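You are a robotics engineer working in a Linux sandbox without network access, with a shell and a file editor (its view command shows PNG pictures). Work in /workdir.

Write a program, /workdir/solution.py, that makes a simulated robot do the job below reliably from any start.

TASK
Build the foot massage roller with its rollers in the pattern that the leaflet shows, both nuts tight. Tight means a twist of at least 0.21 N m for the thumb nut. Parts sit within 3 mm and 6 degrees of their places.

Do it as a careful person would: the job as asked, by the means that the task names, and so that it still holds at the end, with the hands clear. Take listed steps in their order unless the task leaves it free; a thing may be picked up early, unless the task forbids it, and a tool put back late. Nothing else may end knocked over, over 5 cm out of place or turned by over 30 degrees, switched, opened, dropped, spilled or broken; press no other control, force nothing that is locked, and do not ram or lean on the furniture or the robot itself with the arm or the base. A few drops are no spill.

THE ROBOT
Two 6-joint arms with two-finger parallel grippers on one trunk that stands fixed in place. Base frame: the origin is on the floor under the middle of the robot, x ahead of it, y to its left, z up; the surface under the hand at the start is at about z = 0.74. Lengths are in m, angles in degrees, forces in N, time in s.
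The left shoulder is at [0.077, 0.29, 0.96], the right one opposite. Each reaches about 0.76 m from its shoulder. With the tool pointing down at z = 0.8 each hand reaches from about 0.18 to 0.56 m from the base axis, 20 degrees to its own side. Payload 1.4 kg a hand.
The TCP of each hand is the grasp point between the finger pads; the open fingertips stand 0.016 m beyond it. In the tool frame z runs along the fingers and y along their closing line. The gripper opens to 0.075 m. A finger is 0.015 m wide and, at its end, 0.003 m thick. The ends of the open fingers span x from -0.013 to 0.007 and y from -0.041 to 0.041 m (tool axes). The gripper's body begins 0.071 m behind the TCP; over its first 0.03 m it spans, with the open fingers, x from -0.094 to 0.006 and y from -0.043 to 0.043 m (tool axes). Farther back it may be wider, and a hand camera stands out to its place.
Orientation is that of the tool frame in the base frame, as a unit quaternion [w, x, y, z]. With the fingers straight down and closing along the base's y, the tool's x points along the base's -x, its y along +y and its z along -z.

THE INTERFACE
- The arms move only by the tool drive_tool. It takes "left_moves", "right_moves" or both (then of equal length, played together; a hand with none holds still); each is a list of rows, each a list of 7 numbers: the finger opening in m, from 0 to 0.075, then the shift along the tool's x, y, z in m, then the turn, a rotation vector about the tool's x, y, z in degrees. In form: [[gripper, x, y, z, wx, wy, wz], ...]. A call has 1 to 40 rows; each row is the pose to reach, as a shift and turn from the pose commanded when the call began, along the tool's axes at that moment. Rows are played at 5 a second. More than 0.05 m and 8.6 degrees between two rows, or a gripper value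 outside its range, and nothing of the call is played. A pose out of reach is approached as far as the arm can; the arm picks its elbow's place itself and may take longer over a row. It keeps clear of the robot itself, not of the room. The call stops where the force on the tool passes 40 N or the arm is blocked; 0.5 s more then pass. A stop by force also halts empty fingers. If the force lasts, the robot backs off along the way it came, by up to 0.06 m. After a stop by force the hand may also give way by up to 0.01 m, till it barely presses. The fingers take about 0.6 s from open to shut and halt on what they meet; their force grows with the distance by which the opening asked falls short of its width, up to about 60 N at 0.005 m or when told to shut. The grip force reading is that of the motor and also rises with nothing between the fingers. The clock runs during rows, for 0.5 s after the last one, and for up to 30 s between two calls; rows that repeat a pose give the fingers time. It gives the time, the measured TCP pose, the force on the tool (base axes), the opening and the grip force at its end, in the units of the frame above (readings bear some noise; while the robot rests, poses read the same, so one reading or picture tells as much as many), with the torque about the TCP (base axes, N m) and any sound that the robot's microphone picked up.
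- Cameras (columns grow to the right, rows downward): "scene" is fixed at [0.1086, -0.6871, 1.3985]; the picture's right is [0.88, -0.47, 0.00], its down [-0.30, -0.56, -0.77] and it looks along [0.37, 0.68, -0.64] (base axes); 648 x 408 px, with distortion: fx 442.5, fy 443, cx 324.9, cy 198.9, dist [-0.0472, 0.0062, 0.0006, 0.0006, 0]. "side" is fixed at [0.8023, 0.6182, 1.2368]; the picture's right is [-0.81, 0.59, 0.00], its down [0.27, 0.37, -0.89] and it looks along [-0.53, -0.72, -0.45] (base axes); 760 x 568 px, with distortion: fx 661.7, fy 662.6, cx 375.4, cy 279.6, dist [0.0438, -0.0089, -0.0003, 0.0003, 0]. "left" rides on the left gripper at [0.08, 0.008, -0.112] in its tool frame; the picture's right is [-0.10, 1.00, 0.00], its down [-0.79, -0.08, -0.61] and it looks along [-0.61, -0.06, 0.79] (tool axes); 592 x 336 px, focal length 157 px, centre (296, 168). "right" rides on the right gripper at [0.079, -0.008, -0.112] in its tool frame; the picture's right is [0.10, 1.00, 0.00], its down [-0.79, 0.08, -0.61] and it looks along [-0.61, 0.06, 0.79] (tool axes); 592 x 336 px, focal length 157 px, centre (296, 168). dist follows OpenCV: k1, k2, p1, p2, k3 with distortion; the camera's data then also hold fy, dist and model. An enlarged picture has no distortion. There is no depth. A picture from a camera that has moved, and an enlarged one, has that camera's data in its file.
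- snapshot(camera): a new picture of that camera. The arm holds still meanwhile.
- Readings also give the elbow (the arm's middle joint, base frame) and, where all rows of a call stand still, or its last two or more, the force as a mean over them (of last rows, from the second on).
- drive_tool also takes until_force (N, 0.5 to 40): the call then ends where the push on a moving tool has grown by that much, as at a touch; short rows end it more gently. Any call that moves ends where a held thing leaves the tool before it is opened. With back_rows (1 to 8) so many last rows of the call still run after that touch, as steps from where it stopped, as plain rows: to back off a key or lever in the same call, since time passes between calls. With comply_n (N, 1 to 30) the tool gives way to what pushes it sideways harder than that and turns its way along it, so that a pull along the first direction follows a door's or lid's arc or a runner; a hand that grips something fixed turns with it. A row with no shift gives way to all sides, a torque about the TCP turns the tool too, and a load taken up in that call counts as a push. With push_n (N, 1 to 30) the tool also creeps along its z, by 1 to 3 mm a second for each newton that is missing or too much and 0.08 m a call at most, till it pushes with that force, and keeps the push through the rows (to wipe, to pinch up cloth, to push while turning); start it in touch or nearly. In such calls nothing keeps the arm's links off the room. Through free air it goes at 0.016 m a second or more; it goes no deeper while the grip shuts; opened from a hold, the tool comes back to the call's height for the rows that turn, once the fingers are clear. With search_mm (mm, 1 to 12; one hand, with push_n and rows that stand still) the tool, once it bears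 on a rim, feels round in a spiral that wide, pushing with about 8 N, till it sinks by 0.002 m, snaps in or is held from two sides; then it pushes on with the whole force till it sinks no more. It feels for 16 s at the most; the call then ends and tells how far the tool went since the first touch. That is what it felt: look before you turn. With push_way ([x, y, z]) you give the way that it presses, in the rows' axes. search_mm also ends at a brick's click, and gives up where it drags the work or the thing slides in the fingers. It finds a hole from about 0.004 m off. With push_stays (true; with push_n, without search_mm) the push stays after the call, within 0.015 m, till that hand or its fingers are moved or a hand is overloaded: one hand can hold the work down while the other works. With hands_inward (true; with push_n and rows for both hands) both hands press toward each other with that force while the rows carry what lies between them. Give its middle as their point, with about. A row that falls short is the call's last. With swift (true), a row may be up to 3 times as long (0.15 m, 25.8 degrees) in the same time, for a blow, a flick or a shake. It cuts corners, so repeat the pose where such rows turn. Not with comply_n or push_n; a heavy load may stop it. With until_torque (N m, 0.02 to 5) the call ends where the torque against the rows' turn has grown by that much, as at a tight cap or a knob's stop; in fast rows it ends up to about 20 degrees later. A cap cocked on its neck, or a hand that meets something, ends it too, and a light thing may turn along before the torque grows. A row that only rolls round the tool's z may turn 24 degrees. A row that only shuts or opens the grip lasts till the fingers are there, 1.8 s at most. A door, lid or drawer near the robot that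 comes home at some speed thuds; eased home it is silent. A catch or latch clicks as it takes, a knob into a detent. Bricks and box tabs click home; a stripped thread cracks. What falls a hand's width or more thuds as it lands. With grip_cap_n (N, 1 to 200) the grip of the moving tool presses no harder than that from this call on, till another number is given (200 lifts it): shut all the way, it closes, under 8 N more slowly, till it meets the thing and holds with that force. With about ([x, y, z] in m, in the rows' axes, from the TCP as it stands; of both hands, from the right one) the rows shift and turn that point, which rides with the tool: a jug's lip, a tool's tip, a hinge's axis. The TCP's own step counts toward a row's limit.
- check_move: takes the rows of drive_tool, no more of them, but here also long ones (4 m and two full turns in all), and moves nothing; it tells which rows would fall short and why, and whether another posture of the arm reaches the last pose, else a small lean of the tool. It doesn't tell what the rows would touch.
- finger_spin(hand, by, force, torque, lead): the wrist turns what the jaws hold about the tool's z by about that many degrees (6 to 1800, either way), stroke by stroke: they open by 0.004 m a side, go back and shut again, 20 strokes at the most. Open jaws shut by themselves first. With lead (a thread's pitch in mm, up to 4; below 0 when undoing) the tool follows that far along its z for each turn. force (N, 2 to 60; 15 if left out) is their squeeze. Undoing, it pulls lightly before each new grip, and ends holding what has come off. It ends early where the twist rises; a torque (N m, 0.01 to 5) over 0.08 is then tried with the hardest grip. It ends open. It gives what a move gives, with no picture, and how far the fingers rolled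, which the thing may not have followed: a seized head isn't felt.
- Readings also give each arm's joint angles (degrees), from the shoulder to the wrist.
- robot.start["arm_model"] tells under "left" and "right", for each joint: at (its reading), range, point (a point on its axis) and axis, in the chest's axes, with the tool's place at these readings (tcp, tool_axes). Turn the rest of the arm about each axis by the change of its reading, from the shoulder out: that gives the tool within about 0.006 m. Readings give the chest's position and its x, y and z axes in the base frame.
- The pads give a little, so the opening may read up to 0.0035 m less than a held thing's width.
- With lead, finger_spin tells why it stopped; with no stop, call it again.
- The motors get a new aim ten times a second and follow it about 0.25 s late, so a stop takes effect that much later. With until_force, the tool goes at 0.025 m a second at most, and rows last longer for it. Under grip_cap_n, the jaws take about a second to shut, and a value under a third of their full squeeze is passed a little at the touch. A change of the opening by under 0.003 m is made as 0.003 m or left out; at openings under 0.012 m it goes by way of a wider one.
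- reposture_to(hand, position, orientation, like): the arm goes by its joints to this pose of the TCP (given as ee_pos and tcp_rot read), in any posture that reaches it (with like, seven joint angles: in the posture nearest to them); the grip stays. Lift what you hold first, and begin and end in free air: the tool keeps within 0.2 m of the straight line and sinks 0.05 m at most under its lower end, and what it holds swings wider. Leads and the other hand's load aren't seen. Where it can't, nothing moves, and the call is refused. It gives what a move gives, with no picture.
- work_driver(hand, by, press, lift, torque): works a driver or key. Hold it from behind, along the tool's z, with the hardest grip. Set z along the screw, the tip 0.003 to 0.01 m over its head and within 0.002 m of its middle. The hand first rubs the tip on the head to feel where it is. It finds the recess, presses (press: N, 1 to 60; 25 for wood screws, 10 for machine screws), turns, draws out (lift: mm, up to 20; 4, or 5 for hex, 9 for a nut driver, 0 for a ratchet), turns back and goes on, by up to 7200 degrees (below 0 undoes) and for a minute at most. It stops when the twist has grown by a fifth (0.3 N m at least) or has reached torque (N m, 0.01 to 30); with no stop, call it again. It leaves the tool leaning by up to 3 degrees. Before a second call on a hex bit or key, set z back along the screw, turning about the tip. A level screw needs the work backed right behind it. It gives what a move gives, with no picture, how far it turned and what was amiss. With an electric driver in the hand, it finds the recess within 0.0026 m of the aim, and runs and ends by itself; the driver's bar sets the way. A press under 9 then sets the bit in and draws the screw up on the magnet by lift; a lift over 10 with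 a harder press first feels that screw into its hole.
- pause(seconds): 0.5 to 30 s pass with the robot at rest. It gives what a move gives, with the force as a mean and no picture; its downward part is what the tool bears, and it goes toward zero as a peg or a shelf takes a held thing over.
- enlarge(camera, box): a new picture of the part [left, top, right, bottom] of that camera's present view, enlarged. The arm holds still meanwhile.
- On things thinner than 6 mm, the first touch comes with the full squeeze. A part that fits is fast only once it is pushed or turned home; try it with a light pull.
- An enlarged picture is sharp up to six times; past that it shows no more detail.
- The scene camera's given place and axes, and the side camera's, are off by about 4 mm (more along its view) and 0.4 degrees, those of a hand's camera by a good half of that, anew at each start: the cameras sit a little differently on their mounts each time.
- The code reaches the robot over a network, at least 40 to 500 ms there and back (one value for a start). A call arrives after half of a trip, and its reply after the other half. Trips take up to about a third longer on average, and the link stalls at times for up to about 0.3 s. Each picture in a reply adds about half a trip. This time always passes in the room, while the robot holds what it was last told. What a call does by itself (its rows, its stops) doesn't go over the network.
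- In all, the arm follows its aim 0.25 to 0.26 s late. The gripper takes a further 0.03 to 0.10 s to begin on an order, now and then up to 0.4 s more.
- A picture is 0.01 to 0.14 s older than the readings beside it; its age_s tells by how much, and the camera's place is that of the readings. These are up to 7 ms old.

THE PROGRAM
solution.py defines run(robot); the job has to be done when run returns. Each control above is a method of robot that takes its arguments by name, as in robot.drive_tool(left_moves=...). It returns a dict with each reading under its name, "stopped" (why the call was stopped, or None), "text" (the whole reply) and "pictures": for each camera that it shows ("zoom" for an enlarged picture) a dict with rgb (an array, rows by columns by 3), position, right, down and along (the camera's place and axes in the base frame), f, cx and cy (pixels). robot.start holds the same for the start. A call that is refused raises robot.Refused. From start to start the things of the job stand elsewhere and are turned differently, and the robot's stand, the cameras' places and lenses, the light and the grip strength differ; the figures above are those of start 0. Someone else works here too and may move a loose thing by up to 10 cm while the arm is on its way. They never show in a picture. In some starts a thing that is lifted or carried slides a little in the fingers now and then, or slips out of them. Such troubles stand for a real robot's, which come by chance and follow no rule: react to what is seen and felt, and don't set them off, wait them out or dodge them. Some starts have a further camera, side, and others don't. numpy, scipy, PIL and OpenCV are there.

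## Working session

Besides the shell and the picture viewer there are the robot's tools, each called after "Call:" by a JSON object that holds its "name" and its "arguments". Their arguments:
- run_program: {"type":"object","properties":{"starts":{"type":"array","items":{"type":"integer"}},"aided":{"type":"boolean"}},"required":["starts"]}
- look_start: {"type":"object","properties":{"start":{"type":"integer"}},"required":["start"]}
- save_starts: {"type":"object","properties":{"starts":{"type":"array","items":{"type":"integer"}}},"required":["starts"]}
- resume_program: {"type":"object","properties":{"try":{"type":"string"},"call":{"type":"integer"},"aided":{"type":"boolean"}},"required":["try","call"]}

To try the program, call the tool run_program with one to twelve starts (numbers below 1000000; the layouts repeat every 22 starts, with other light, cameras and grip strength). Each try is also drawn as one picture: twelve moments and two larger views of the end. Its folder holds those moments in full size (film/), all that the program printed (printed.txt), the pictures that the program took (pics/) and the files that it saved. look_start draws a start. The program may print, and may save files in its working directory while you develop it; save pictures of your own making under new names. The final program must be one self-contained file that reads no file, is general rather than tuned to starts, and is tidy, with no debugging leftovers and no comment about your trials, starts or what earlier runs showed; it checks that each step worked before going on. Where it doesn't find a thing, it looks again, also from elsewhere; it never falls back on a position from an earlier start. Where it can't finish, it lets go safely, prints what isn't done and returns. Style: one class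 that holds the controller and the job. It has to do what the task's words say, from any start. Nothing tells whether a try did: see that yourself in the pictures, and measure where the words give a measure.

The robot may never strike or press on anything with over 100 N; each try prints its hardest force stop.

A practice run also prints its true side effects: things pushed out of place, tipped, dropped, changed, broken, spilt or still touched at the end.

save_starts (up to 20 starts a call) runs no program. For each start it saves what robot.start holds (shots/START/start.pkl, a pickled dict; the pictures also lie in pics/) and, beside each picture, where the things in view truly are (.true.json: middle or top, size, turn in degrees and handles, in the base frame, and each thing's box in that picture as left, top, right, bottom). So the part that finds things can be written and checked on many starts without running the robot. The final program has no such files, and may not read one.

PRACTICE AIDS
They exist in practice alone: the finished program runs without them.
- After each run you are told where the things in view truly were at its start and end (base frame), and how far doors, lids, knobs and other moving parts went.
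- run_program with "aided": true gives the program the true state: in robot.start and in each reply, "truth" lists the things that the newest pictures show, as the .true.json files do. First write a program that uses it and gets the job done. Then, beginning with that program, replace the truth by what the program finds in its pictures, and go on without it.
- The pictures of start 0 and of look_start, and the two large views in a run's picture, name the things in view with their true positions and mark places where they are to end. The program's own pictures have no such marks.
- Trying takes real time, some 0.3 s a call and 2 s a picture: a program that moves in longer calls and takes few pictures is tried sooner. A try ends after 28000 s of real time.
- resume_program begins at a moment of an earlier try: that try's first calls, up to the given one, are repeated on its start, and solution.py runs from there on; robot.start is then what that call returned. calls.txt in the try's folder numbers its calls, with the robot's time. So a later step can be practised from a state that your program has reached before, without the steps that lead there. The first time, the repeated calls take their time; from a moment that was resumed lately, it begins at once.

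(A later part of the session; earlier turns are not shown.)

```bash
cd /workdir && cat src/d_control.py src/e_job.py
```

```text
# ---------------------------------------------------------------------------- the robot

# How far each joint trails its command for friction, and its torque per radian of lag.
FRICTION = np.radians([0.25, 0.9, 0.6, 0.55, 0.55, 0.45])
STIFFNESS = np.array([80, 80, 80, 10, 10, 10])
AHEAD_BOX = [148, 0, 444, 168]
FINGER_BOX = [222, 120, 370, 204]
HOVER = 0.05
SLACK = 0.01
ATTEMPTS = 6
NUT_GAP = 0.044
FIRST_STROKE = 90

# Twists in N m as the wrist reads them, which includes up to 0.1 of its own friction.
ENOUGH_TWIST = 0.36
AMPLE_TWIST = 0.46
ASSEMBLY = box_corners((-0.03, 0.03), (-0.11, 0.11), (-0.02, 0.14))

# Where the left hand looks from, as x and y from the frame, and yaw; the right one mirrors it.
LOOKOUTS = ((-0.02, 0.02, -15), (-0.06, 0.1, -60), (-0.12, 0.06, 0), (-0.14, 0.2, 20),
            (-0.12, 0.33, -15), (-0.02, 0.33, 0), (0.05, 0.25, -10), (0.03, 0.1, 10))


class Setback(Exception):
    """A step did not work out."""


class RollerBuilder:
    """Drives the arms, keeps track of the kit and assembles it."""

    def __init__(self, robot):
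        self.robot = robot
        self.reading = robot.start
        self.lenses = {name: picture(data) for name, data in robot.start["pictures"].items()}
        self.stands = {}
        for name in sorted(self.lenses.keys() - SIDE.keys()):
            p, R = stated_pose(robot.start["pictures"][name])
            self.stands[name] = Record(p=p, R=R, cov=spread(0.012, 0.8))
        self.arms = {hand: Record(hand=hand, command=self.joints(hand), aim=self.joints(hand),
                                  gap=MAX_GAP, errors=np.zeros(27), cov=np.diag(ERROR_SIGMA ** 2),
                                  friction=0.8 * FRICTION, mount=None, looked_from=np.zeros(6),
                                  lead=np.zeros(6), held=None, grip=None, taken=None)
                     for hand in SIDE}
        self.furniture = [body("table", TABLE_Z * Z), body("plate", (0.04, 0, 0.821)),
                          body("mast", (-0.05, 0, 1.3))]
        self.frame = self.board = self.rack = None
        self.fixture, self.loose, self.seats = [], [], []

    # ------------------------------------------------------------------------ readings

    def read_pose(self, hand):
        w, *xyz = self.reading[hand + "_tcp_rot"]
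        return np.array(self.reading[hand + "_ee_pos"]), Rotation.from_quat([*xyz, w]).as_matrix()

    def joints(self, hand):
        """The joint angles that agree best with both their own readings and the tool's."""
        side = SIDE[hand]
        joints = np.radians(np.delete(self.reading[hand + "_joint angles"], 2) - [0, 0, 90, 90, 90, 0])
        joints *= [-side, 1, 1, 1, side, side]
        slope = jacobian(hand, joints)
        doubt = slope @ slope.T + np.diag([0.01, 0.01, 0.01, 2, 2, 2])
        return joints + slope.T @ np.linalg.solve(doubt, difference(self.read_pose(hand), forward(hand, joints)))

    def tool(self, arm):
        """Where the tool is."""
        return true_pose(arm.hand, self.joints(arm.hand), arm.errors)

    def aimed(self, arm):
        """Where the tool is meant to be."""
        return true_pose(arm.hand, arm.aim, arm.errors)

    def opening(self, arm):
        return self.reading[arm.hand + "_finger_gap"]

    def other(self, arm):
        return next(other for other in self.arms.values() if other is not arm)

    def limb(self, arm, links=True, joints=None):
        """The solids of a hand and its arm, as they stand unless joint angles are given."""
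        joints = self.joints(arm.hand) if joints is None else joints
        hand = moved_planes(gripper_shape(round(self.opening(arm) * 1000))[0],
                            true_pose(arm.hand, joints, arm.errors))
        return np.r_[hand, arm_solids(arm.hand, joints, arm.errors)] if links else hand

    def everything(self, *but):
        parts = [*self.loose, *(seat.part for seat in self.seats), *(arm.held for arm in self.arms.values())]
        return [thing for thing in self.furniture + self.fixture + parts if thing and thing not in but]

    def obstacles(self, arm, *but, others_joints=None):
        """The solids that a hand has to avoid, with a wide berth for the other arm."""
        return np.r_[solids(self.everything(arm.held, *but)),
                     self.limb(self.other(arm), joints=others_joints) - [0, 0, 0, 0.04]]

    # ------------------------------------------------------------------------ moving

    def play(self, arm, path, **options):
        """Commands one set of joint angles after another; tells why it stopped, if it did."""
        path = [joints for ends in zip([arm.command, *path], path)
                for joints in joint_path(arm.hand, ends, 0.045, 8.2)]
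        for first in range(0, len(path), 40):
            chunk = path[first:first + 40]
            back = invert(forward(arm.hand, arm.command))
            moves = [compose(back, forward(arm.hand, joints)) for joints in chunk]
            rows = [np.r_[arm.gap, p, np.degrees(rotvec(R))].tolist() for p, R in moves]
            try:
                self.reading = self.robot.drive_tool(**{arm.hand + "_moves": rows}, **options)
            except self.robot.Refused as refusal:
                raise Setback(f"a move of the {arm.hand} arm was refused: {refusal}") from None
            if arm.held:
                arm.held.p, arm.held.R = compose(self.tool(arm), arm.grip)
            if self.reading["stopped"] or f"row {len(rows)}:" in self.reading["text"]:
                arm.command = arm.aim = self.joints(arm.hand)
                return self.reading["stopped"] or "its goal is out of reach"
            arm.command = chunk[-1]
        return None

    def follow(self, arm, poses, effort=0.0, **options):
        """Takes the tool through the poses, each joint's command leading by its friction."""
        path = np.array([joints_for(arm.hand, pose, arm.errors) for pose in (*poses, poses[-1])])
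        leads = [np.zeros(6)]
        for change in np.diff([self.joints(arm.hand), *path], axis=0):
            leads.append(np.clip(leads[-1] + change / 0.0015, -1, 1))
        arm.aim, arm.lead = path[-1], leads[-1]
        return self.play(arm, path + arm.friction * leads[1:] + effort, **options)

    def glide(self, arm, pose, speed=0.05, free=True):
        """Moves in a straight line. Through free air, that also teaches how far the joints trail."""
        p, R = self.tool(arm)
        way = difference(pose, (p, R))
        shares = np.linspace(0, 1, 2 + int(max(norm(way[:3]) / (0.2 * speed), norm(way[3:]) / 0.1)))
        stopped = self.follow(arm, [(p + s * way[:3], rotation(s * way[3:]) @ R) for s in shares[1:]])
        if stopped:
            raise Setback(f"the {arm.hand} hand was stopped: {stopped}")
        if free:
            short = (arm.aim - self.joints(arm.hand)) * (np.abs(arm.lead) == 1)
            arm.command = arm.command - 0.3 * np.clip(short, -0.005, 0.005)
            arm.friction = np.clip(arm.friction + 0.1 * short * arm.lead, 0.4 * FRICTION, 1.3 * FRICTION)

    def effort(self, arm, point, force):
        """How far the joints' commands have to lead to exert a force at a point."""
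        wrench = np.r_[force, np.cross(point - self.tool(arm)[0], force)]
        return jacobian(arm.hand, self.joints(arm.hand)).T @ wrench / STIFFNESS

    def route(self, arm, goal):
        """The lowest way to the goal that keeps the hand and its load clear of everything."""
        planes = self.obstacles(arm)
        points = gripper_shape(round(max(self.opening(arm), arm.gap) * 1000))[1]
        if arm.held:
            points = np.r_[points, arm.grip[0] + surface(arm.held.kind) @ arm.grip[1].T]
        ends = [forward(arm.hand, joints) for joints in (arm.command, goal)]
        shape, options = patches(points), []
        for height in np.arange(min(p[2] for p, _ in ends), 1.15, 0.025):
            vias = [within_range(inverse(arm.hand, np.r_[p[:2], max(p[2], height)], R))
                    for p, R in ends]
            stations = [arm.command, *vias, goal]
            poses = [true_pose(arm.hand, joints, arm.errors)
                     for joints in [arm.command, *joint_path(arm.hand, stations, 0.015, 5)]]
            room = np.array([clearance(shape, pose, planes) for pose in poses])
            places = np.array([p[:2] for p, _ in poses])
            need = np.minimum(*[room[k] - 0.003 + 0.3 * norm(places - places[k]) for k in (0, -1)])
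            options.append(((room - np.minimum(need, 0.025)).min(), stations))
            if options[-1][0] >= 0:
                break
        return joint_path(arm.hand, max(options, key=lambda option: option[0])[1])

    def travel(self, arm, goal):
        stopped = self.play(arm, [*self.route(arm, goal), goal, goal])
        if stopped:
            raise Setback(f"the {arm.hand} arm was stopped on its way: {stopped}")
        arm.aim = goal
        if np.abs(self.joints(arm.hand) - goal).max() > math.radians(4):
            arm.command = arm.aim = self.joints(arm.hand)
            raise Setback(f"the {arm.hand} arm fell short of its goal")

    def stance(self, arm, p, yaw, least_tilt=0):
        """Joint angles that put the hand at a place, tilted no more than their range demands."""
        for tilt in range(least_tilt, 90, 3):
            joints = joints_for(arm.hand, (np.array(p), attitude(yaw, tilt)), arm.errors)
            if joint_room(joints) > 5 and joints[2] > math.radians(-53):
                return joints
        raise Setback(f"a place is out of the {arm.hand} hand's reach")

    def aside(self, arm):
        """The joint angles at which an idle arm is out of the way and watches the frame."""
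        side = SIDE[arm.hand]
        return self.stance(arm, (0.35, np.clip(self.frame.p[1] + 0.3 * side, -0.37, 0.37), 1.0), -50 * side, 45)

    def rest(self, arm):
        if np.abs(self.joints(arm.hand) - self.aside(arm)).max() > 0.15:
            self.travel(arm, self.aside(arm))

    # ------------------------------------------------------------------------ looking

    def enlarged(self, camera, box):
        return self.robot.enlarge(camera=camera, box=box)["pictures"]["zoom"]

    def view(self, camera, *regions, ahead=True):
        """New pictures by one camera: close-ups of the regions, and what is ahead of a hand."""
        arm = self.arms.get(camera)
        view = self.hand_view(arm, self.joints(camera)) if arm else Record(**vars(self.stands[camera]))
        boxes = [box_around(self.lenses[camera], view, points) for points in regions]
        boxes = [box for box in [AHEAD_BOX if arm and ahead else None, *boxes] if box]
        taken = [self.enlarged(camera, box) for box in boxes]
        if arm and taken:
            read = compose(stated_pose(taken[-1]), invert(arm.mount))
            view = self.hand_view(arm, inverse(camera, *read))
        view.camera, view.pictures = camera, [picture(data) for data in taken]
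        view.cov = view.prior = view.cov + spread(0.00015, 0.015)
        view.blockers = self.blockers(camera)
        return view

    def blockers(self, camera):
        return np.concatenate([self.limb(arm, hand != camera) for hand, arm in self.arms.items()])

    def hand_view(self, arm, joints):
        """Where a hand's camera is expected; a joint that has moved has lost its known play."""
        keep = np.ones(27)
        keep[PLAY] = np.exp(-np.abs(joints - arm.looked_from) / 0.01)
        arm.looked_from, arm.errors = joints, arm.errors * keep
        arm.cov = arm.cov * np.outer(keep, keep) + np.diag((1 - keep ** 2) * ERROR_SIGMA ** 2)
        pose = camera_pose(arm.hand, joints, arm.errors, arm.mount)
        slope = np.array([difference(camera_pose(arm.hand, joints, arm.errors + nudge, arm.mount), pose)
                          for nudge in 1e-5 * np.eye(27)]).T / 1e-5
        return Record(p=pose[0], R=pose[1], cov=slope @ arm.cov @ slope.T, slope=slope)

    def learn(self, view):
        """Corrects a camera's stand or arm by where a fit has put its view."""
        arm = self.arms.get(view.camera)
        if not arm:
            self.stands[view.camera] = Record(p=view.p, R=view.R, cov=view.cov)
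            return
        gain = arm.cov @ view.slope.T @ np.linalg.inv(view.prior)
        expected = camera_pose(arm.hand, arm.looked_from, arm.errors, arm.mount)
        arm.errors = arm.errors + gain @ difference((view.p, view.R), expected)
        arm.cov = arm.cov - gain @ (view.prior - view.cov) @ gain.T

    def register(self, view):
        """Fits a view to the fixture and learns from that, unless they do not match."""
        reach = 2 * math.sqrt(np.trace(view.cov[:3, :3]) + 0.1 * np.trace(view.cov[3:, 3:]))
        expected = pose_of(view)
        fit([view], self.fixture, self.everything(), narrowing(np.clip(reach, 0.0015, 0.008)))
        seen = sum(thing.seen for thing in self.fixture)
        view.trusted = sum(thing.seen * thing.support for thing in self.fixture) > 0.45 * seen + 5
        if view.trusted:
            self.learn(view)
        else:
            view.p, view.R = expected
        view.cov = None
        return view

    def find_fixture(self):
        """Finds the frame, with the board and the rack that belong to it, in the fixed cameras."""
        for cameras in 2 * [list(self.stands), *([camera] for camera in self.stands)]:
            start = np.array([0.47, 0, 0])
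            self.fixture = [body("frame", start + BASE_TOP * Z), body("board", start + BOARD_Z * Z),
                            body("rack", start + [0.08, -0.222, BOARD_Z + 0.015])]
            self.frame, self.board, self.rack = self.fixture
            region = box_corners((0.25, 0.65), (-0.3, 0.3), (BOARD_Z, STUD_TOP))
            views = [self.view(camera, region) for camera in cameras]
            seek(views, self.fixture, [], grid(0.18, 0.26, 0, step=0.012),
                 [rot_z(a) for a in np.radians(range(-15, 16, 3))], 0.012)
            if seek(views, self.fixture, [], grid(0.015, 0.015, 0, step=0.003),
                    [rot_z(a) for a in np.radians(np.arange(-3, 3.1, 0.5))], 0.005) > 0.25:
                return
        raise Setback("the base frame is not in view")

    def calibrate(self, arm):
        """Finds how the camera sits on the hand, then roughly how far the arm's readings are off."""
        data = self.enlarged(arm.hand, FINGER_BOX)
        arm.mount = p, R = compose(invert(self.read_pose(arm.hand)), stated_pose(data))
        view = Record(p=p, R=R, cov=spread(0.003, 0.25), pictures=[picture(data)], blockers=solids([]))
        tips = body("fingertips", np.zeros(3))
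        seek([view], [tips], [], grid(0.006, 0.006, 0.009, step=0.001) @ R.T, [np.eye(3)], 0.001)
        view.p, tips.p = p - tips.p, np.zeros(3)
        fit([view], [tips], [], narrowing(0.0015))
        on_hand = slice(MOUNT.start, AIM.stop)
        arm.errors[on_hand] = difference((view.p, view.R), arm.mount)
        arm.cov[on_hand, on_hand] = view.cov + spread(0.0004, 0)

        view = self.view(arm.hand)
        wrist = chain(arm.hand, arm.looked_from)[0][4]
        for span, step in ((0.15, 0.025), (0.03, 0.008)):
            turn = best_view_turn(view, self.fixture, wrist, span, step)
            view.p, view.R = wrist + turn @ (view.p - wrist), turn @ view.R
        return self.register(view)

    # ------------------------------------------------------------------------ planning

    def strain(self, arm, pose):
        """How awkward a tool pose is for an arm; endless if it is out of reach."""
        joints = inverse(arm.hand, pose[0] - arm.errors[ROOT], pose[1]) - arm.errors[OFFSET]
        room = joint_room(joints)
        return 10 / (min(room, 30) - 3) + 0.5 * np.sum(joints[4:] ** 2) if room > 5 else math.inf

    def holds(self, thing, lifts, turn=0, slack=SLACK):
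        """The best way to hold a part where it is, for each hand and style of grasp.

        The hand comes down through the lifts; it has to get to the second and may stop short of
        any later one, at a cost. It must be able to turn round the part by so many degrees.
        Fingers that open by less than the usual slack may brush past things.
        """
        best, gap = {}, 2 * thing.half[0] + slack
        shape = patches(gripper_shape(round(1000 * gap))[1])
        points = thing.p + surface(thing.kind)[::5] @ thing.R.T
        for arm in self.arms.values():
            across = 3 * max(SIDE[arm.hand] * (self.frame.p - thing.p)[1], 0)
            planes = self.obstacles(arm, thing, others_joints=self.aside(self.other(arm)))
            planes[..., 3] += 0.7 * (SLACK - slack)
            options = [(max(self.strain(arm, raised(orbited(pose, thing.p, degrees), lifts[0]))
                            for degrees in {0, turn}), style, pose) for style, pose in grasps(thing)]
            for strain, style, pose in sorted(options, key=lambda option: option[0]):
                key, room = (arm.hand, style), 0.03
                for lift in lifts:
                    strain = max(strain, self.strain(arm, raised(pose, lift))) if strain < math.inf else strain
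                    cost = strain + across + abs(style[0] - 25) / 50 + 100 * style[1] + 10 * style[2]
                    if cost + 0.006 / room >= (best[key].cost if key in best else math.inf):
                        break
                    room = clearance(shape, raised(pose, lift), planes, room)
                    if room < 0.002:
                        break
                    if lift == lifts[0]:
                        eye = compose(raised(pose, lift), arm.mount)[0]
                        hidden = 1 - in_sight(eye, points, planes).mean()
                        continue
                    cost += 0.006 / room + lift / 0.025 + (4 if thing in self.loose else 1) * hidden
                    if key not in best or cost < best[key].cost:
                        best[key] = Record(arm=arm, style=style, pose=pose, lift=lift, gap=gap, cost=cost)
        return best
```

```bash
cd /workdir && cat src/f_survey.py src/g_hands.py
```

```text
    # ------------------------------------------------------------------------ surveying

    def look_from(self, arm, p, yaw, least_tilt=0):
        self.rest(self.other(arm))
        self.travel(arm, self.stance(arm, p, yaw, least_tilt))

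    def sweep(self):
        """Views of the whole work place, from the fixed cameras and from both hands."""
        middle, views = self.frame.p, []
        for arm in self.arms.values():
            side = SIDE[arm.hand]
            for k, (x, y, yaw) in enumerate(LOOKOUTS):
                self.look_from(arm, middle + [x, side * y, 0.2], side * yaw, 20 * (k < 2))
                views.append(self.register(self.view(arm.hand)) if arm.mount else self.calibrate(arm))
            self.rest(arm)
        strips = [middle + box_corners((-0.22, 0.17), (y - 0.14, y + 0.14), (-0.03, 0.02))
                  for y in (-0.27, 0, 0.27)]
        fixed = [self.register(self.view(camera, *strips, middle + ASSEMBLY)) for camera in self.stands]
        return views + [view for view in fixed if view.trusted]

    def read_leaflet(self):
        """The pattern of rollers, once two looks at the leaflet agree on it."""
        patterns, foot = [], self.frame.p + [0.16, 0, 0]
        for arm, offset in itertools.product(self.arms.values(), (0.02, 0.05, 0.09, 0.14)):
            p = np.array([min(foot[0] - 0.22, 0.44), SIDE[arm.hand] * offset, 1.06])
            self.look_from(arm, p, heading(foot + 0.07 * X - p), 53)
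            view = self.view(arm.hand)
            leaflet = find_leaflet(view, self.board)
            if leaflet:
                foot = leaflet.p
                view = self.view(arm.hand, drawn_rollers(leaflet).reshape(-1, 3), ahead=False)
                pattern = read_pattern(view, leaflet, self.fixture)
                if pattern and pattern in patterns:
                    self.furniture.append(leaflet)
                    return pattern
                patterns.append(pattern)
        raise Setback("the leaflet could not be read")

    def take_stock(self, views):
        """Checks that the loose parts are where they were and searches for the others."""
        wanted = [seat.kind for seat in self.seats if not seat.part]
        known, self.loose = self.loose, []
        for thing in known:
            scenery = self.everything() + [other for other in known if other is not thing]
            if thing.kind in wanted and pin_down(views, thing, scenery, 0.001) > SEEN:
                wanted.remove(thing.kind)
                self.loose.append(thing)
        found = find_parts(views, wanted, self.board, self.everything(), self.board.p, (0.26, 0.48))
        self.loose += found
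        return len(found) == len(wanted)

    def prepare(self):
        """Finds the kit and lists its seats in the order of assembly."""
        self.find_fixture()
        views = self.sweep()
        axles = [self.seat("axle", y, AXLE_FOOT, BASE_TOP) for y in AXLE_SEATS]
        rollers = [self.seat(kind, y, BASE_TOP + layer * ROLLER_LENGTH, AXLE_TOP, axle)
                   for layer, kinds in enumerate(self.read_leaflet())
                   for kind, y, axle in zip(kinds, AXLE_SEATS, axles)]
        self.seats = [*axles, *rollers, self.seat("rail", 0, SHOULDER_Z, STUD_TOP),
                      *[self.seat("nut", y, RAIL_TOP, STUD_TOP) for y in STUD_SEATS]]
        self.furniture += find_cloth(views, self.board)
        self.loose = [body("axle", self.rack.p + self.rack.R @ [0, y, 0.047]) for y in RACK_SEATS]
        if not self.take_stock(views):
            self.take_stock(self.sweep())

    def seat(self, kind, y, floor, peak, axle=None):
        """A place on the frame: the part rests on the floor and meets its counterpart at the peak."""
        p = self.frame.p + self.frame.R @ (y * Y)
        p[2] = floor + SHAPES[kind][0].half[2]
        return place(body(kind, p, self.frame.R), peak - floor, axle)

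    # ------------------------------------------------------------------------ handling

    def miss(self, arm, pose, points):
        """How far the points, which ride with the tool, are from where this pose would put them."""
        way = difference(self.tool(arm), pose)
        return max(*norm((way[:3] + np.cross(way[3:], points - pose[0])) * [1, 1, 0.3]), 0.04 * norm(way[3:]))

    def settle(self, arm, pose, points, tolerance):
        for _ in range(5):
            self.glide(arm, pose)
            if self.miss(arm, pose, points) < tolerance:
                break

    def squeeze(self, arm, gap):
        arm.gap = gap
        self.play(arm, [arm.command] * 2)

    def choose(self, seat):
        """A part for the seat, how to take it and how to put it there."""
        lifts = (seat.approach, *np.arange(0, seat.entry - 0.015 if seat.axle else 0.001, 0.012)[::-1])
        puts = self.holds(seat, lifts, -FIRST_STROKE * (seat.kind == "nut"))
        for slack in (SLACK, SLACK / 2):
            options = [(take.cost + puts[key].cost + thing.tried.count(key), key, thing, take)
                       for thing in self.loose if thing.kind == seat.kind
                       for key, take in self.holds(thing, (HOVER, 0), slack=slack).items() if key in puts]
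            if options:
                _, key, thing, take = min(options, key=lambda option: option[0])
                thing.tried.append(key)
                return thing, take, puts[key]
        raise Setback(f"no {seat.kind} can be brought to its place")

    def pick(self, thing, hold):
        arm, before = hold.arm, pose_of(thing)
        self.rest(self.other(arm))
        arm.gap = hold.gap
        self.travel(arm, joints_for(arm.hand, raised(hold.pose, HOVER), arm.errors))
        view = self.register(self.view(arm.hand, around(thing, 0.02)))
        racked = thing.kind == "axle" and is_upright(thing)
        self.score = pin_down([view], thing, self.everything(thing), 0.001 if racked else 0.006)
        if self.score < SEEN:
            thing.p, thing.R = before
            raise Setback(f"the {thing.kind} is no longer where it was")
        pose = compose(pose_of(thing), compose(invert(before), hold.pose))
        self.glide(arm, raised(pose, 0.7 * HOVER))
        self.settle(arm, pose, pose[0][None], 0.0012)
        grip = compose(invert(self.tool(arm)), pose_of(thing))
        self.squeeze(arm, 0)
        self.check_grip(arm, thing)
        arm.held, arm.grip = thing, (grip[0] * [1, 0, 1], grip[1])
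        arm.taken = pose, place(thing, 2 * self.rack.half[2] * racked)
        self.loose.remove(thing)
        self.glide(arm, raised(self.tool(arm), HOVER))

    def grips(self, arm, thing):
        return -0.005 < self.opening(arm) - 2 * thing.half[0] < 0.002

    def check_grip(self, arm, thing):
        if not self.grips(arm, thing):
            raise Setback(f"the {thing.kind} is not between the fingers")

    def inspect(self, seat):
        """Views of a seat from every camera that sees it, by which the axles' lean is measured."""
        region = seat.p * [1, 1, 0] + box_corners((-0.03, 0.03), np.array([-1, 1]) * (0.03 + seat.half[1]),
                                                  (BOARD_Z, 0.93))
        cameras = [camera for camera, stand in self.stands.items()
                   if in_sight(stand.p, region, self.blockers(camera)).sum() > 3]
        views = [self.register(self.view(camera, region, ahead=False)) for camera in (*self.arms, *cameras)]
        views = [view for view in views if view.trusted or view.camera in self.arms]
        axles = [each for each in self.seats if each.kind == "axle" and each.part]
        for axle in axles:
            axle.part.p, axle.part.R = pose_of(axle)
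            axle.part.cov = spread(0.0001, [0.9, 0.9, 0], lever=0.054 * Z)
        if axles:
            fit(views, [axle.part for axle in axles], self.everything(), narrowing(0.0025))
        return views

    def measure_grip(self, arm, views):
        """Finds how the held part sits between the fingers."""
        held, (p, R) = arm.held, self.tool(arm)
        self.check_grip(arm, held)
        seek(views, [held], self.everything(held), grid(0.01, 0.0015, 0.01, step=0.0015) @ R.T,
             [rotation(a * R[:, 1]) for a in np.radians(np.arange(-12, 13, 1.5))], 0.0015, 8)
        held.cov = spread(0.002, [2, 2, 2 * (held.kind == "rail")], held.R)
        fit(views, [held], self.everything(), narrowing(0.0018))
        arm.grip = compose(invert((p, R)), pose_of(held))

    def tool_for(self, arm, seat, lift):
        """The tool pose that brings the held part in line with its seat, so far above it."""
        turn = np.eye(3)
        for k in (1, 2) if seat.kind == "rail" else (2,):
            axis = turn @ arm.held.R[:, k]
            turn = swing(axis * np.sign(axis @ seat.R[:, k]), seat.R[:, k]) @ turn
        return compose((seat.p + lift * seat.R[:, 2], turn @ arm.held.R), invert(arm.grip))

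    def height(self, arm, seat):
        return (arm.held.p - seat.p) @ seat.R[:, 2]

    def line_up(self, arm, seat):
        """Brings the held part right over its seat, by what the cameras see of both."""
        lift = seat.entry + 0.004
        for _ in range(4):
            self.measure_grip(arm, self.inspect(seat))
            if seat.axle:
                p, R = pose_of(seat.axle.part)
                seat.p, seat.R = p + (seat.p - p)[2] * R[:, 2], R
            mouths = seat.p + np.array([(0, y, lift - seat.half[2])
                                        for y in (STUD_SEATS if seat.kind == "rail" else (0,))]) @ seat.R.T
            goal = self.tool_for(arm, seat, lift)
            miss = self.miss(arm, goal, mouths)
            if miss > 0.0012:
                self.settle(arm, goal, mouths, 0.0012)
            if miss < 0.004:
                return

    def lower(self, arm, seat, lift):
        """Lowers the held part along its seat's axis; tells if it got that far.

        A blocked arm pushes aslant, so a part that catches is eased in by a plumb push.
        """
        p, R = self.tool(arm)
        self.glide(arm, (p + (lift - self.height(arm, seat)) * seat.R[:, 2], R), 0.025, free=False)
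        if self.height(arm, seat) > lift + 0.0035:
            push = self.joints(arm.hand) + self.effort(arm, arm.held.p - seat.half[2] * Z, -5 * Z)
            stopped = self.play(arm, [push] * 3 + [arm.command] * 2)
            if stopped:
                raise Setback(f"the {arm.hand} hand was stopped: {stopped}")
        return self.height(arm, seat) < lift + 0.0035

    def slide_in(self, arm, seat, lift):
        """Lowers the held part step by step; tells if it is far enough in to be let go."""
        stops = [*np.arange(seat.entry - 0.009, lift, -0.025), lift]
        return (all(self.lower(arm, seat, stop) for stop in stops)
                or self.height(arm, seat) < (seat.entry - 0.014 if seat.axle else 0.005))

    def insert(self, arm, seat, pose, lift=0.0):
        """Puts the held part, which the tool has about there at this pose, into its seat."""
        self.travel(arm, joints_for(arm.hand, raised(pose, seat.approach), arm.errors))
        for _ in range(6):
            self.line_up(arm, seat)
            if self.start_thread(arm, seat) if seat.kind == "nut" else self.slide_in(arm, seat, lift):
                return self.release(arm, seat.approach - self.height(arm, seat))
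            self.glide(arm, self.tool_for(arm, seat, seat.entry + 0.006))
        raise Setback(f"the {seat.kind} does not go into its place")

    def release(self, arm, retreat):
        thing, arm.held = arm.held, None
        self.squeeze(arm, 2 * thing.half[0] + 0.008)
        self.glide(arm, raised(self.tool(arm), retreat), 0.1)

    def put_back(self, arm):
        """Returns the held part to where it was taken from."""
        pose, home = arm.taken
        if home.entry:
            self.insert(arm, home, pose)
        else:
            self.travel(arm, joints_for(arm.hand, raised(pose, HOVER), arm.errors))
            self.glide(arm, raised(self.tool(arm), 0.001 + (home.p - arm.held.p)[2]), free=False)
            self.release(arm, HOVER)

    # ------------------------------------------------------------------------ screwing

    def start_thread(self, arm, seat):
        """Sets the held nut on its stud and gives it a first turn; tells if it took."""
        self.lower(arm, seat, seat.entry - 0.008)
        start = self.tool_for(arm, seat, self.height(arm, seat))
        self.turn(arm, [orbited(start, seat.p, -degrees) for degrees in range(6, FIRST_STROKE, 6)],
                  self.effort(arm, arm.held.p, -3 * Z))
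        self.measure_grip(arm, self.inspect(seat))
        return self.height(arm, seat) < seat.entry - 0.001 and norm((arm.held.p - seat.p)[:2]) < 0.0025

    def turn(self, arm, poses, effort=0.0):
        """Turns a nut through the poses; tells if it resisted before the last one."""
        stopped = self.follow(arm, poses, effort, until_torque=0.2)
        if stopped and "torque" not in stopped:
            raise Setback(f"the {arm.hand} hand was stopped: {stopped}")
        return bool(stopped)

    def plan_stroke(self, seat):
        """The hand that turns the nut farthest in one go, and its poses for that, clockwise."""
        shape, options = patches(gripper_shape(round(NUT_GAP * 1000))[1]), []
        for arm, tilt in itertools.product(self.arms.values(), (20, 30, 40)):
            planes = self.obstacles(arm, seat.part, others_joints=self.aside(self.other(arm)))
            poses = [compose(raised(pose_of(seat), 0.001), pinch("nut", yaw, tilt)) for yaw in range(160, -161, -8)]
            free = [self.strain(arm, raised(pose, seat.approach)) < math.inf
                    and clearance(shape, pose, planes) > 0.003 for pose in poses]
            for is_free, run in itertools.groupby(zip(free, poses), key=lambda entry: entry[0]):
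                stroke = [pose for _, pose in run]
                spare = max(len(stroke) - 22, 0) // 2
                options.append((is_free * len(stroke), arm, stroke[spare:spare + 22]))
        length, arm, stroke = max(options, key=lambda option: option[0])
        if length < 7:
            raise Setback("there is no room to turn the nut")
        return arm, stroke

    def twist(self, arm, seat, degrees):
        """Turns a resisting nut on in small steps, by so many degrees at most; tells the twist felt."""
        start, most = self.tool(arm), 0.0
        for step in range(3, degrees, 3):
            if self.follow(arm, [orbited(start, seat.p, -step)]):
                break
            most = max(most, self.reading[arm.hand + "_wrist_torque"][2])
            if most > AMPLE_TWIST:
                break
        return most

    def tighten(self, seat):
        """Runs a started nut down, stroke by stroke, till it is tight on the rail."""
        arm, stroke = self.plan_stroke(seat)
        self.rest(self.other(arm))
        arm.gap, at = NUT_GAP, len(stroke) // 2
        self.travel(arm, joints_for(arm.hand, raised(stroke[at], seat.approach), arm.errors))
        self.confirm(seat)
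        self.glide(arm, raised(stroke[at], (seat.part.p - seat.p)[2]))
        for _ in range(600 // len(stroke)):
            lift = (seat.part.p - seat.p)[2]
            poses = [raised(pose, lift) for pose in stroke]
            if self.follow(arm, poses[at::-1]):
                raise Setback(f"the {arm.hand} hand was stopped on its way round the nut")
            self.squeeze(arm, 0)
            self.check_grip(arm, seat)
            press = self.effort(arm, seat.part.p, -3 * Z * (lift > seat.entry - 0.004))
            resisted = self.turn(arm, poses[1:], press)
            at = np.argmin([norm(difference(pose, self.tool(arm))[3:]) for pose in poses])
            felt = self.twist(arm, seat, min(8 * int(len(poses) - at), 45)) if resisted else 0
            self.squeeze(arm, NUT_GAP)
            self.confirm(seat)
            if felt > ENOUGH_TWIST and (seat.part.p - seat.p)[2] < 0.0015:
                self.glide(arm, raised(self.tool(arm), seat.approach))
                return
        raise Setback("the nut does not run down its stud")

    # ------------------------------------------------------------------------ the job

    def look_for_part(self, seat, views):
        """Notes whether a part sits in the seat; a nut may sit anywhere on its stud."""
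        seat.part, thing = None, body(seat.kind, seat.p, seat.R)
        scenery = self.everything()
        if seat.kind == "nut":
            seek(views, [thing], scenery, np.arange(0, seat.entry, 0.001)[:, None] * Z, [np.eye(3)], 0.0015)
        thing.cov = spread(0.001, [1, 1, seat.kind == "rail"])
        fit(views, [thing], scenery, narrowing(0.002))
        thing.cov = None
        self.score = certainty(views, thing, solids([]))
        self.found = thing
        off = (thing.p - seat.p) * [1, 1, seat.kind != "nut"]
        if self.score > SEEN and norm(off) < 0.0025:
            seat.part = thing

    def confirm(self, seat):
        self.look_for_part(seat, self.inspect(seat))
        if not seat.part:
            raise Setback(f"the {seat.kind} is not seen in its place")

    def free_hands(self):
        """Puts back what a hand holds, opens the fingers and withdraws the arms."""
        for arm in sorted(self.arms.values(), key=lambda arm: self.tool(arm)[0][2]):
            if arm.held and self.grips(arm, arm.held):
                self.put_back(arm)
            arm.held = None
            if not arm.gap:
                self.squeeze(arm, self.opening(arm) + 0.012)
            self.rest(arm)

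    def mount(self, seat):
        """Fills a seat; after a setback, it first surveys everything anew."""
        for attempt in range(ATTEMPTS):
            try:
                if attempt:
                    self.free_hands()
                    views = self.sweep()
                    self.look_for_part(seat, views)
                    self.take_stock(views)
                if not seat.part:
                    thing, take, put = self.choose(seat)
                    self.pick(thing, take)
                    self.insert(put.arm, seat, put.pose, put.lift)
                    self.confirm(seat)
                if seat.kind == "nut":
                    self.tighten(seat)
                return
            except Setback as setback:
                self.report(setback)
        raise Setback(f"{ATTEMPTS} attempts with the {seat.kind} have failed")

    def report(self, setback):
        print(f"Setback: {setback}.")
```

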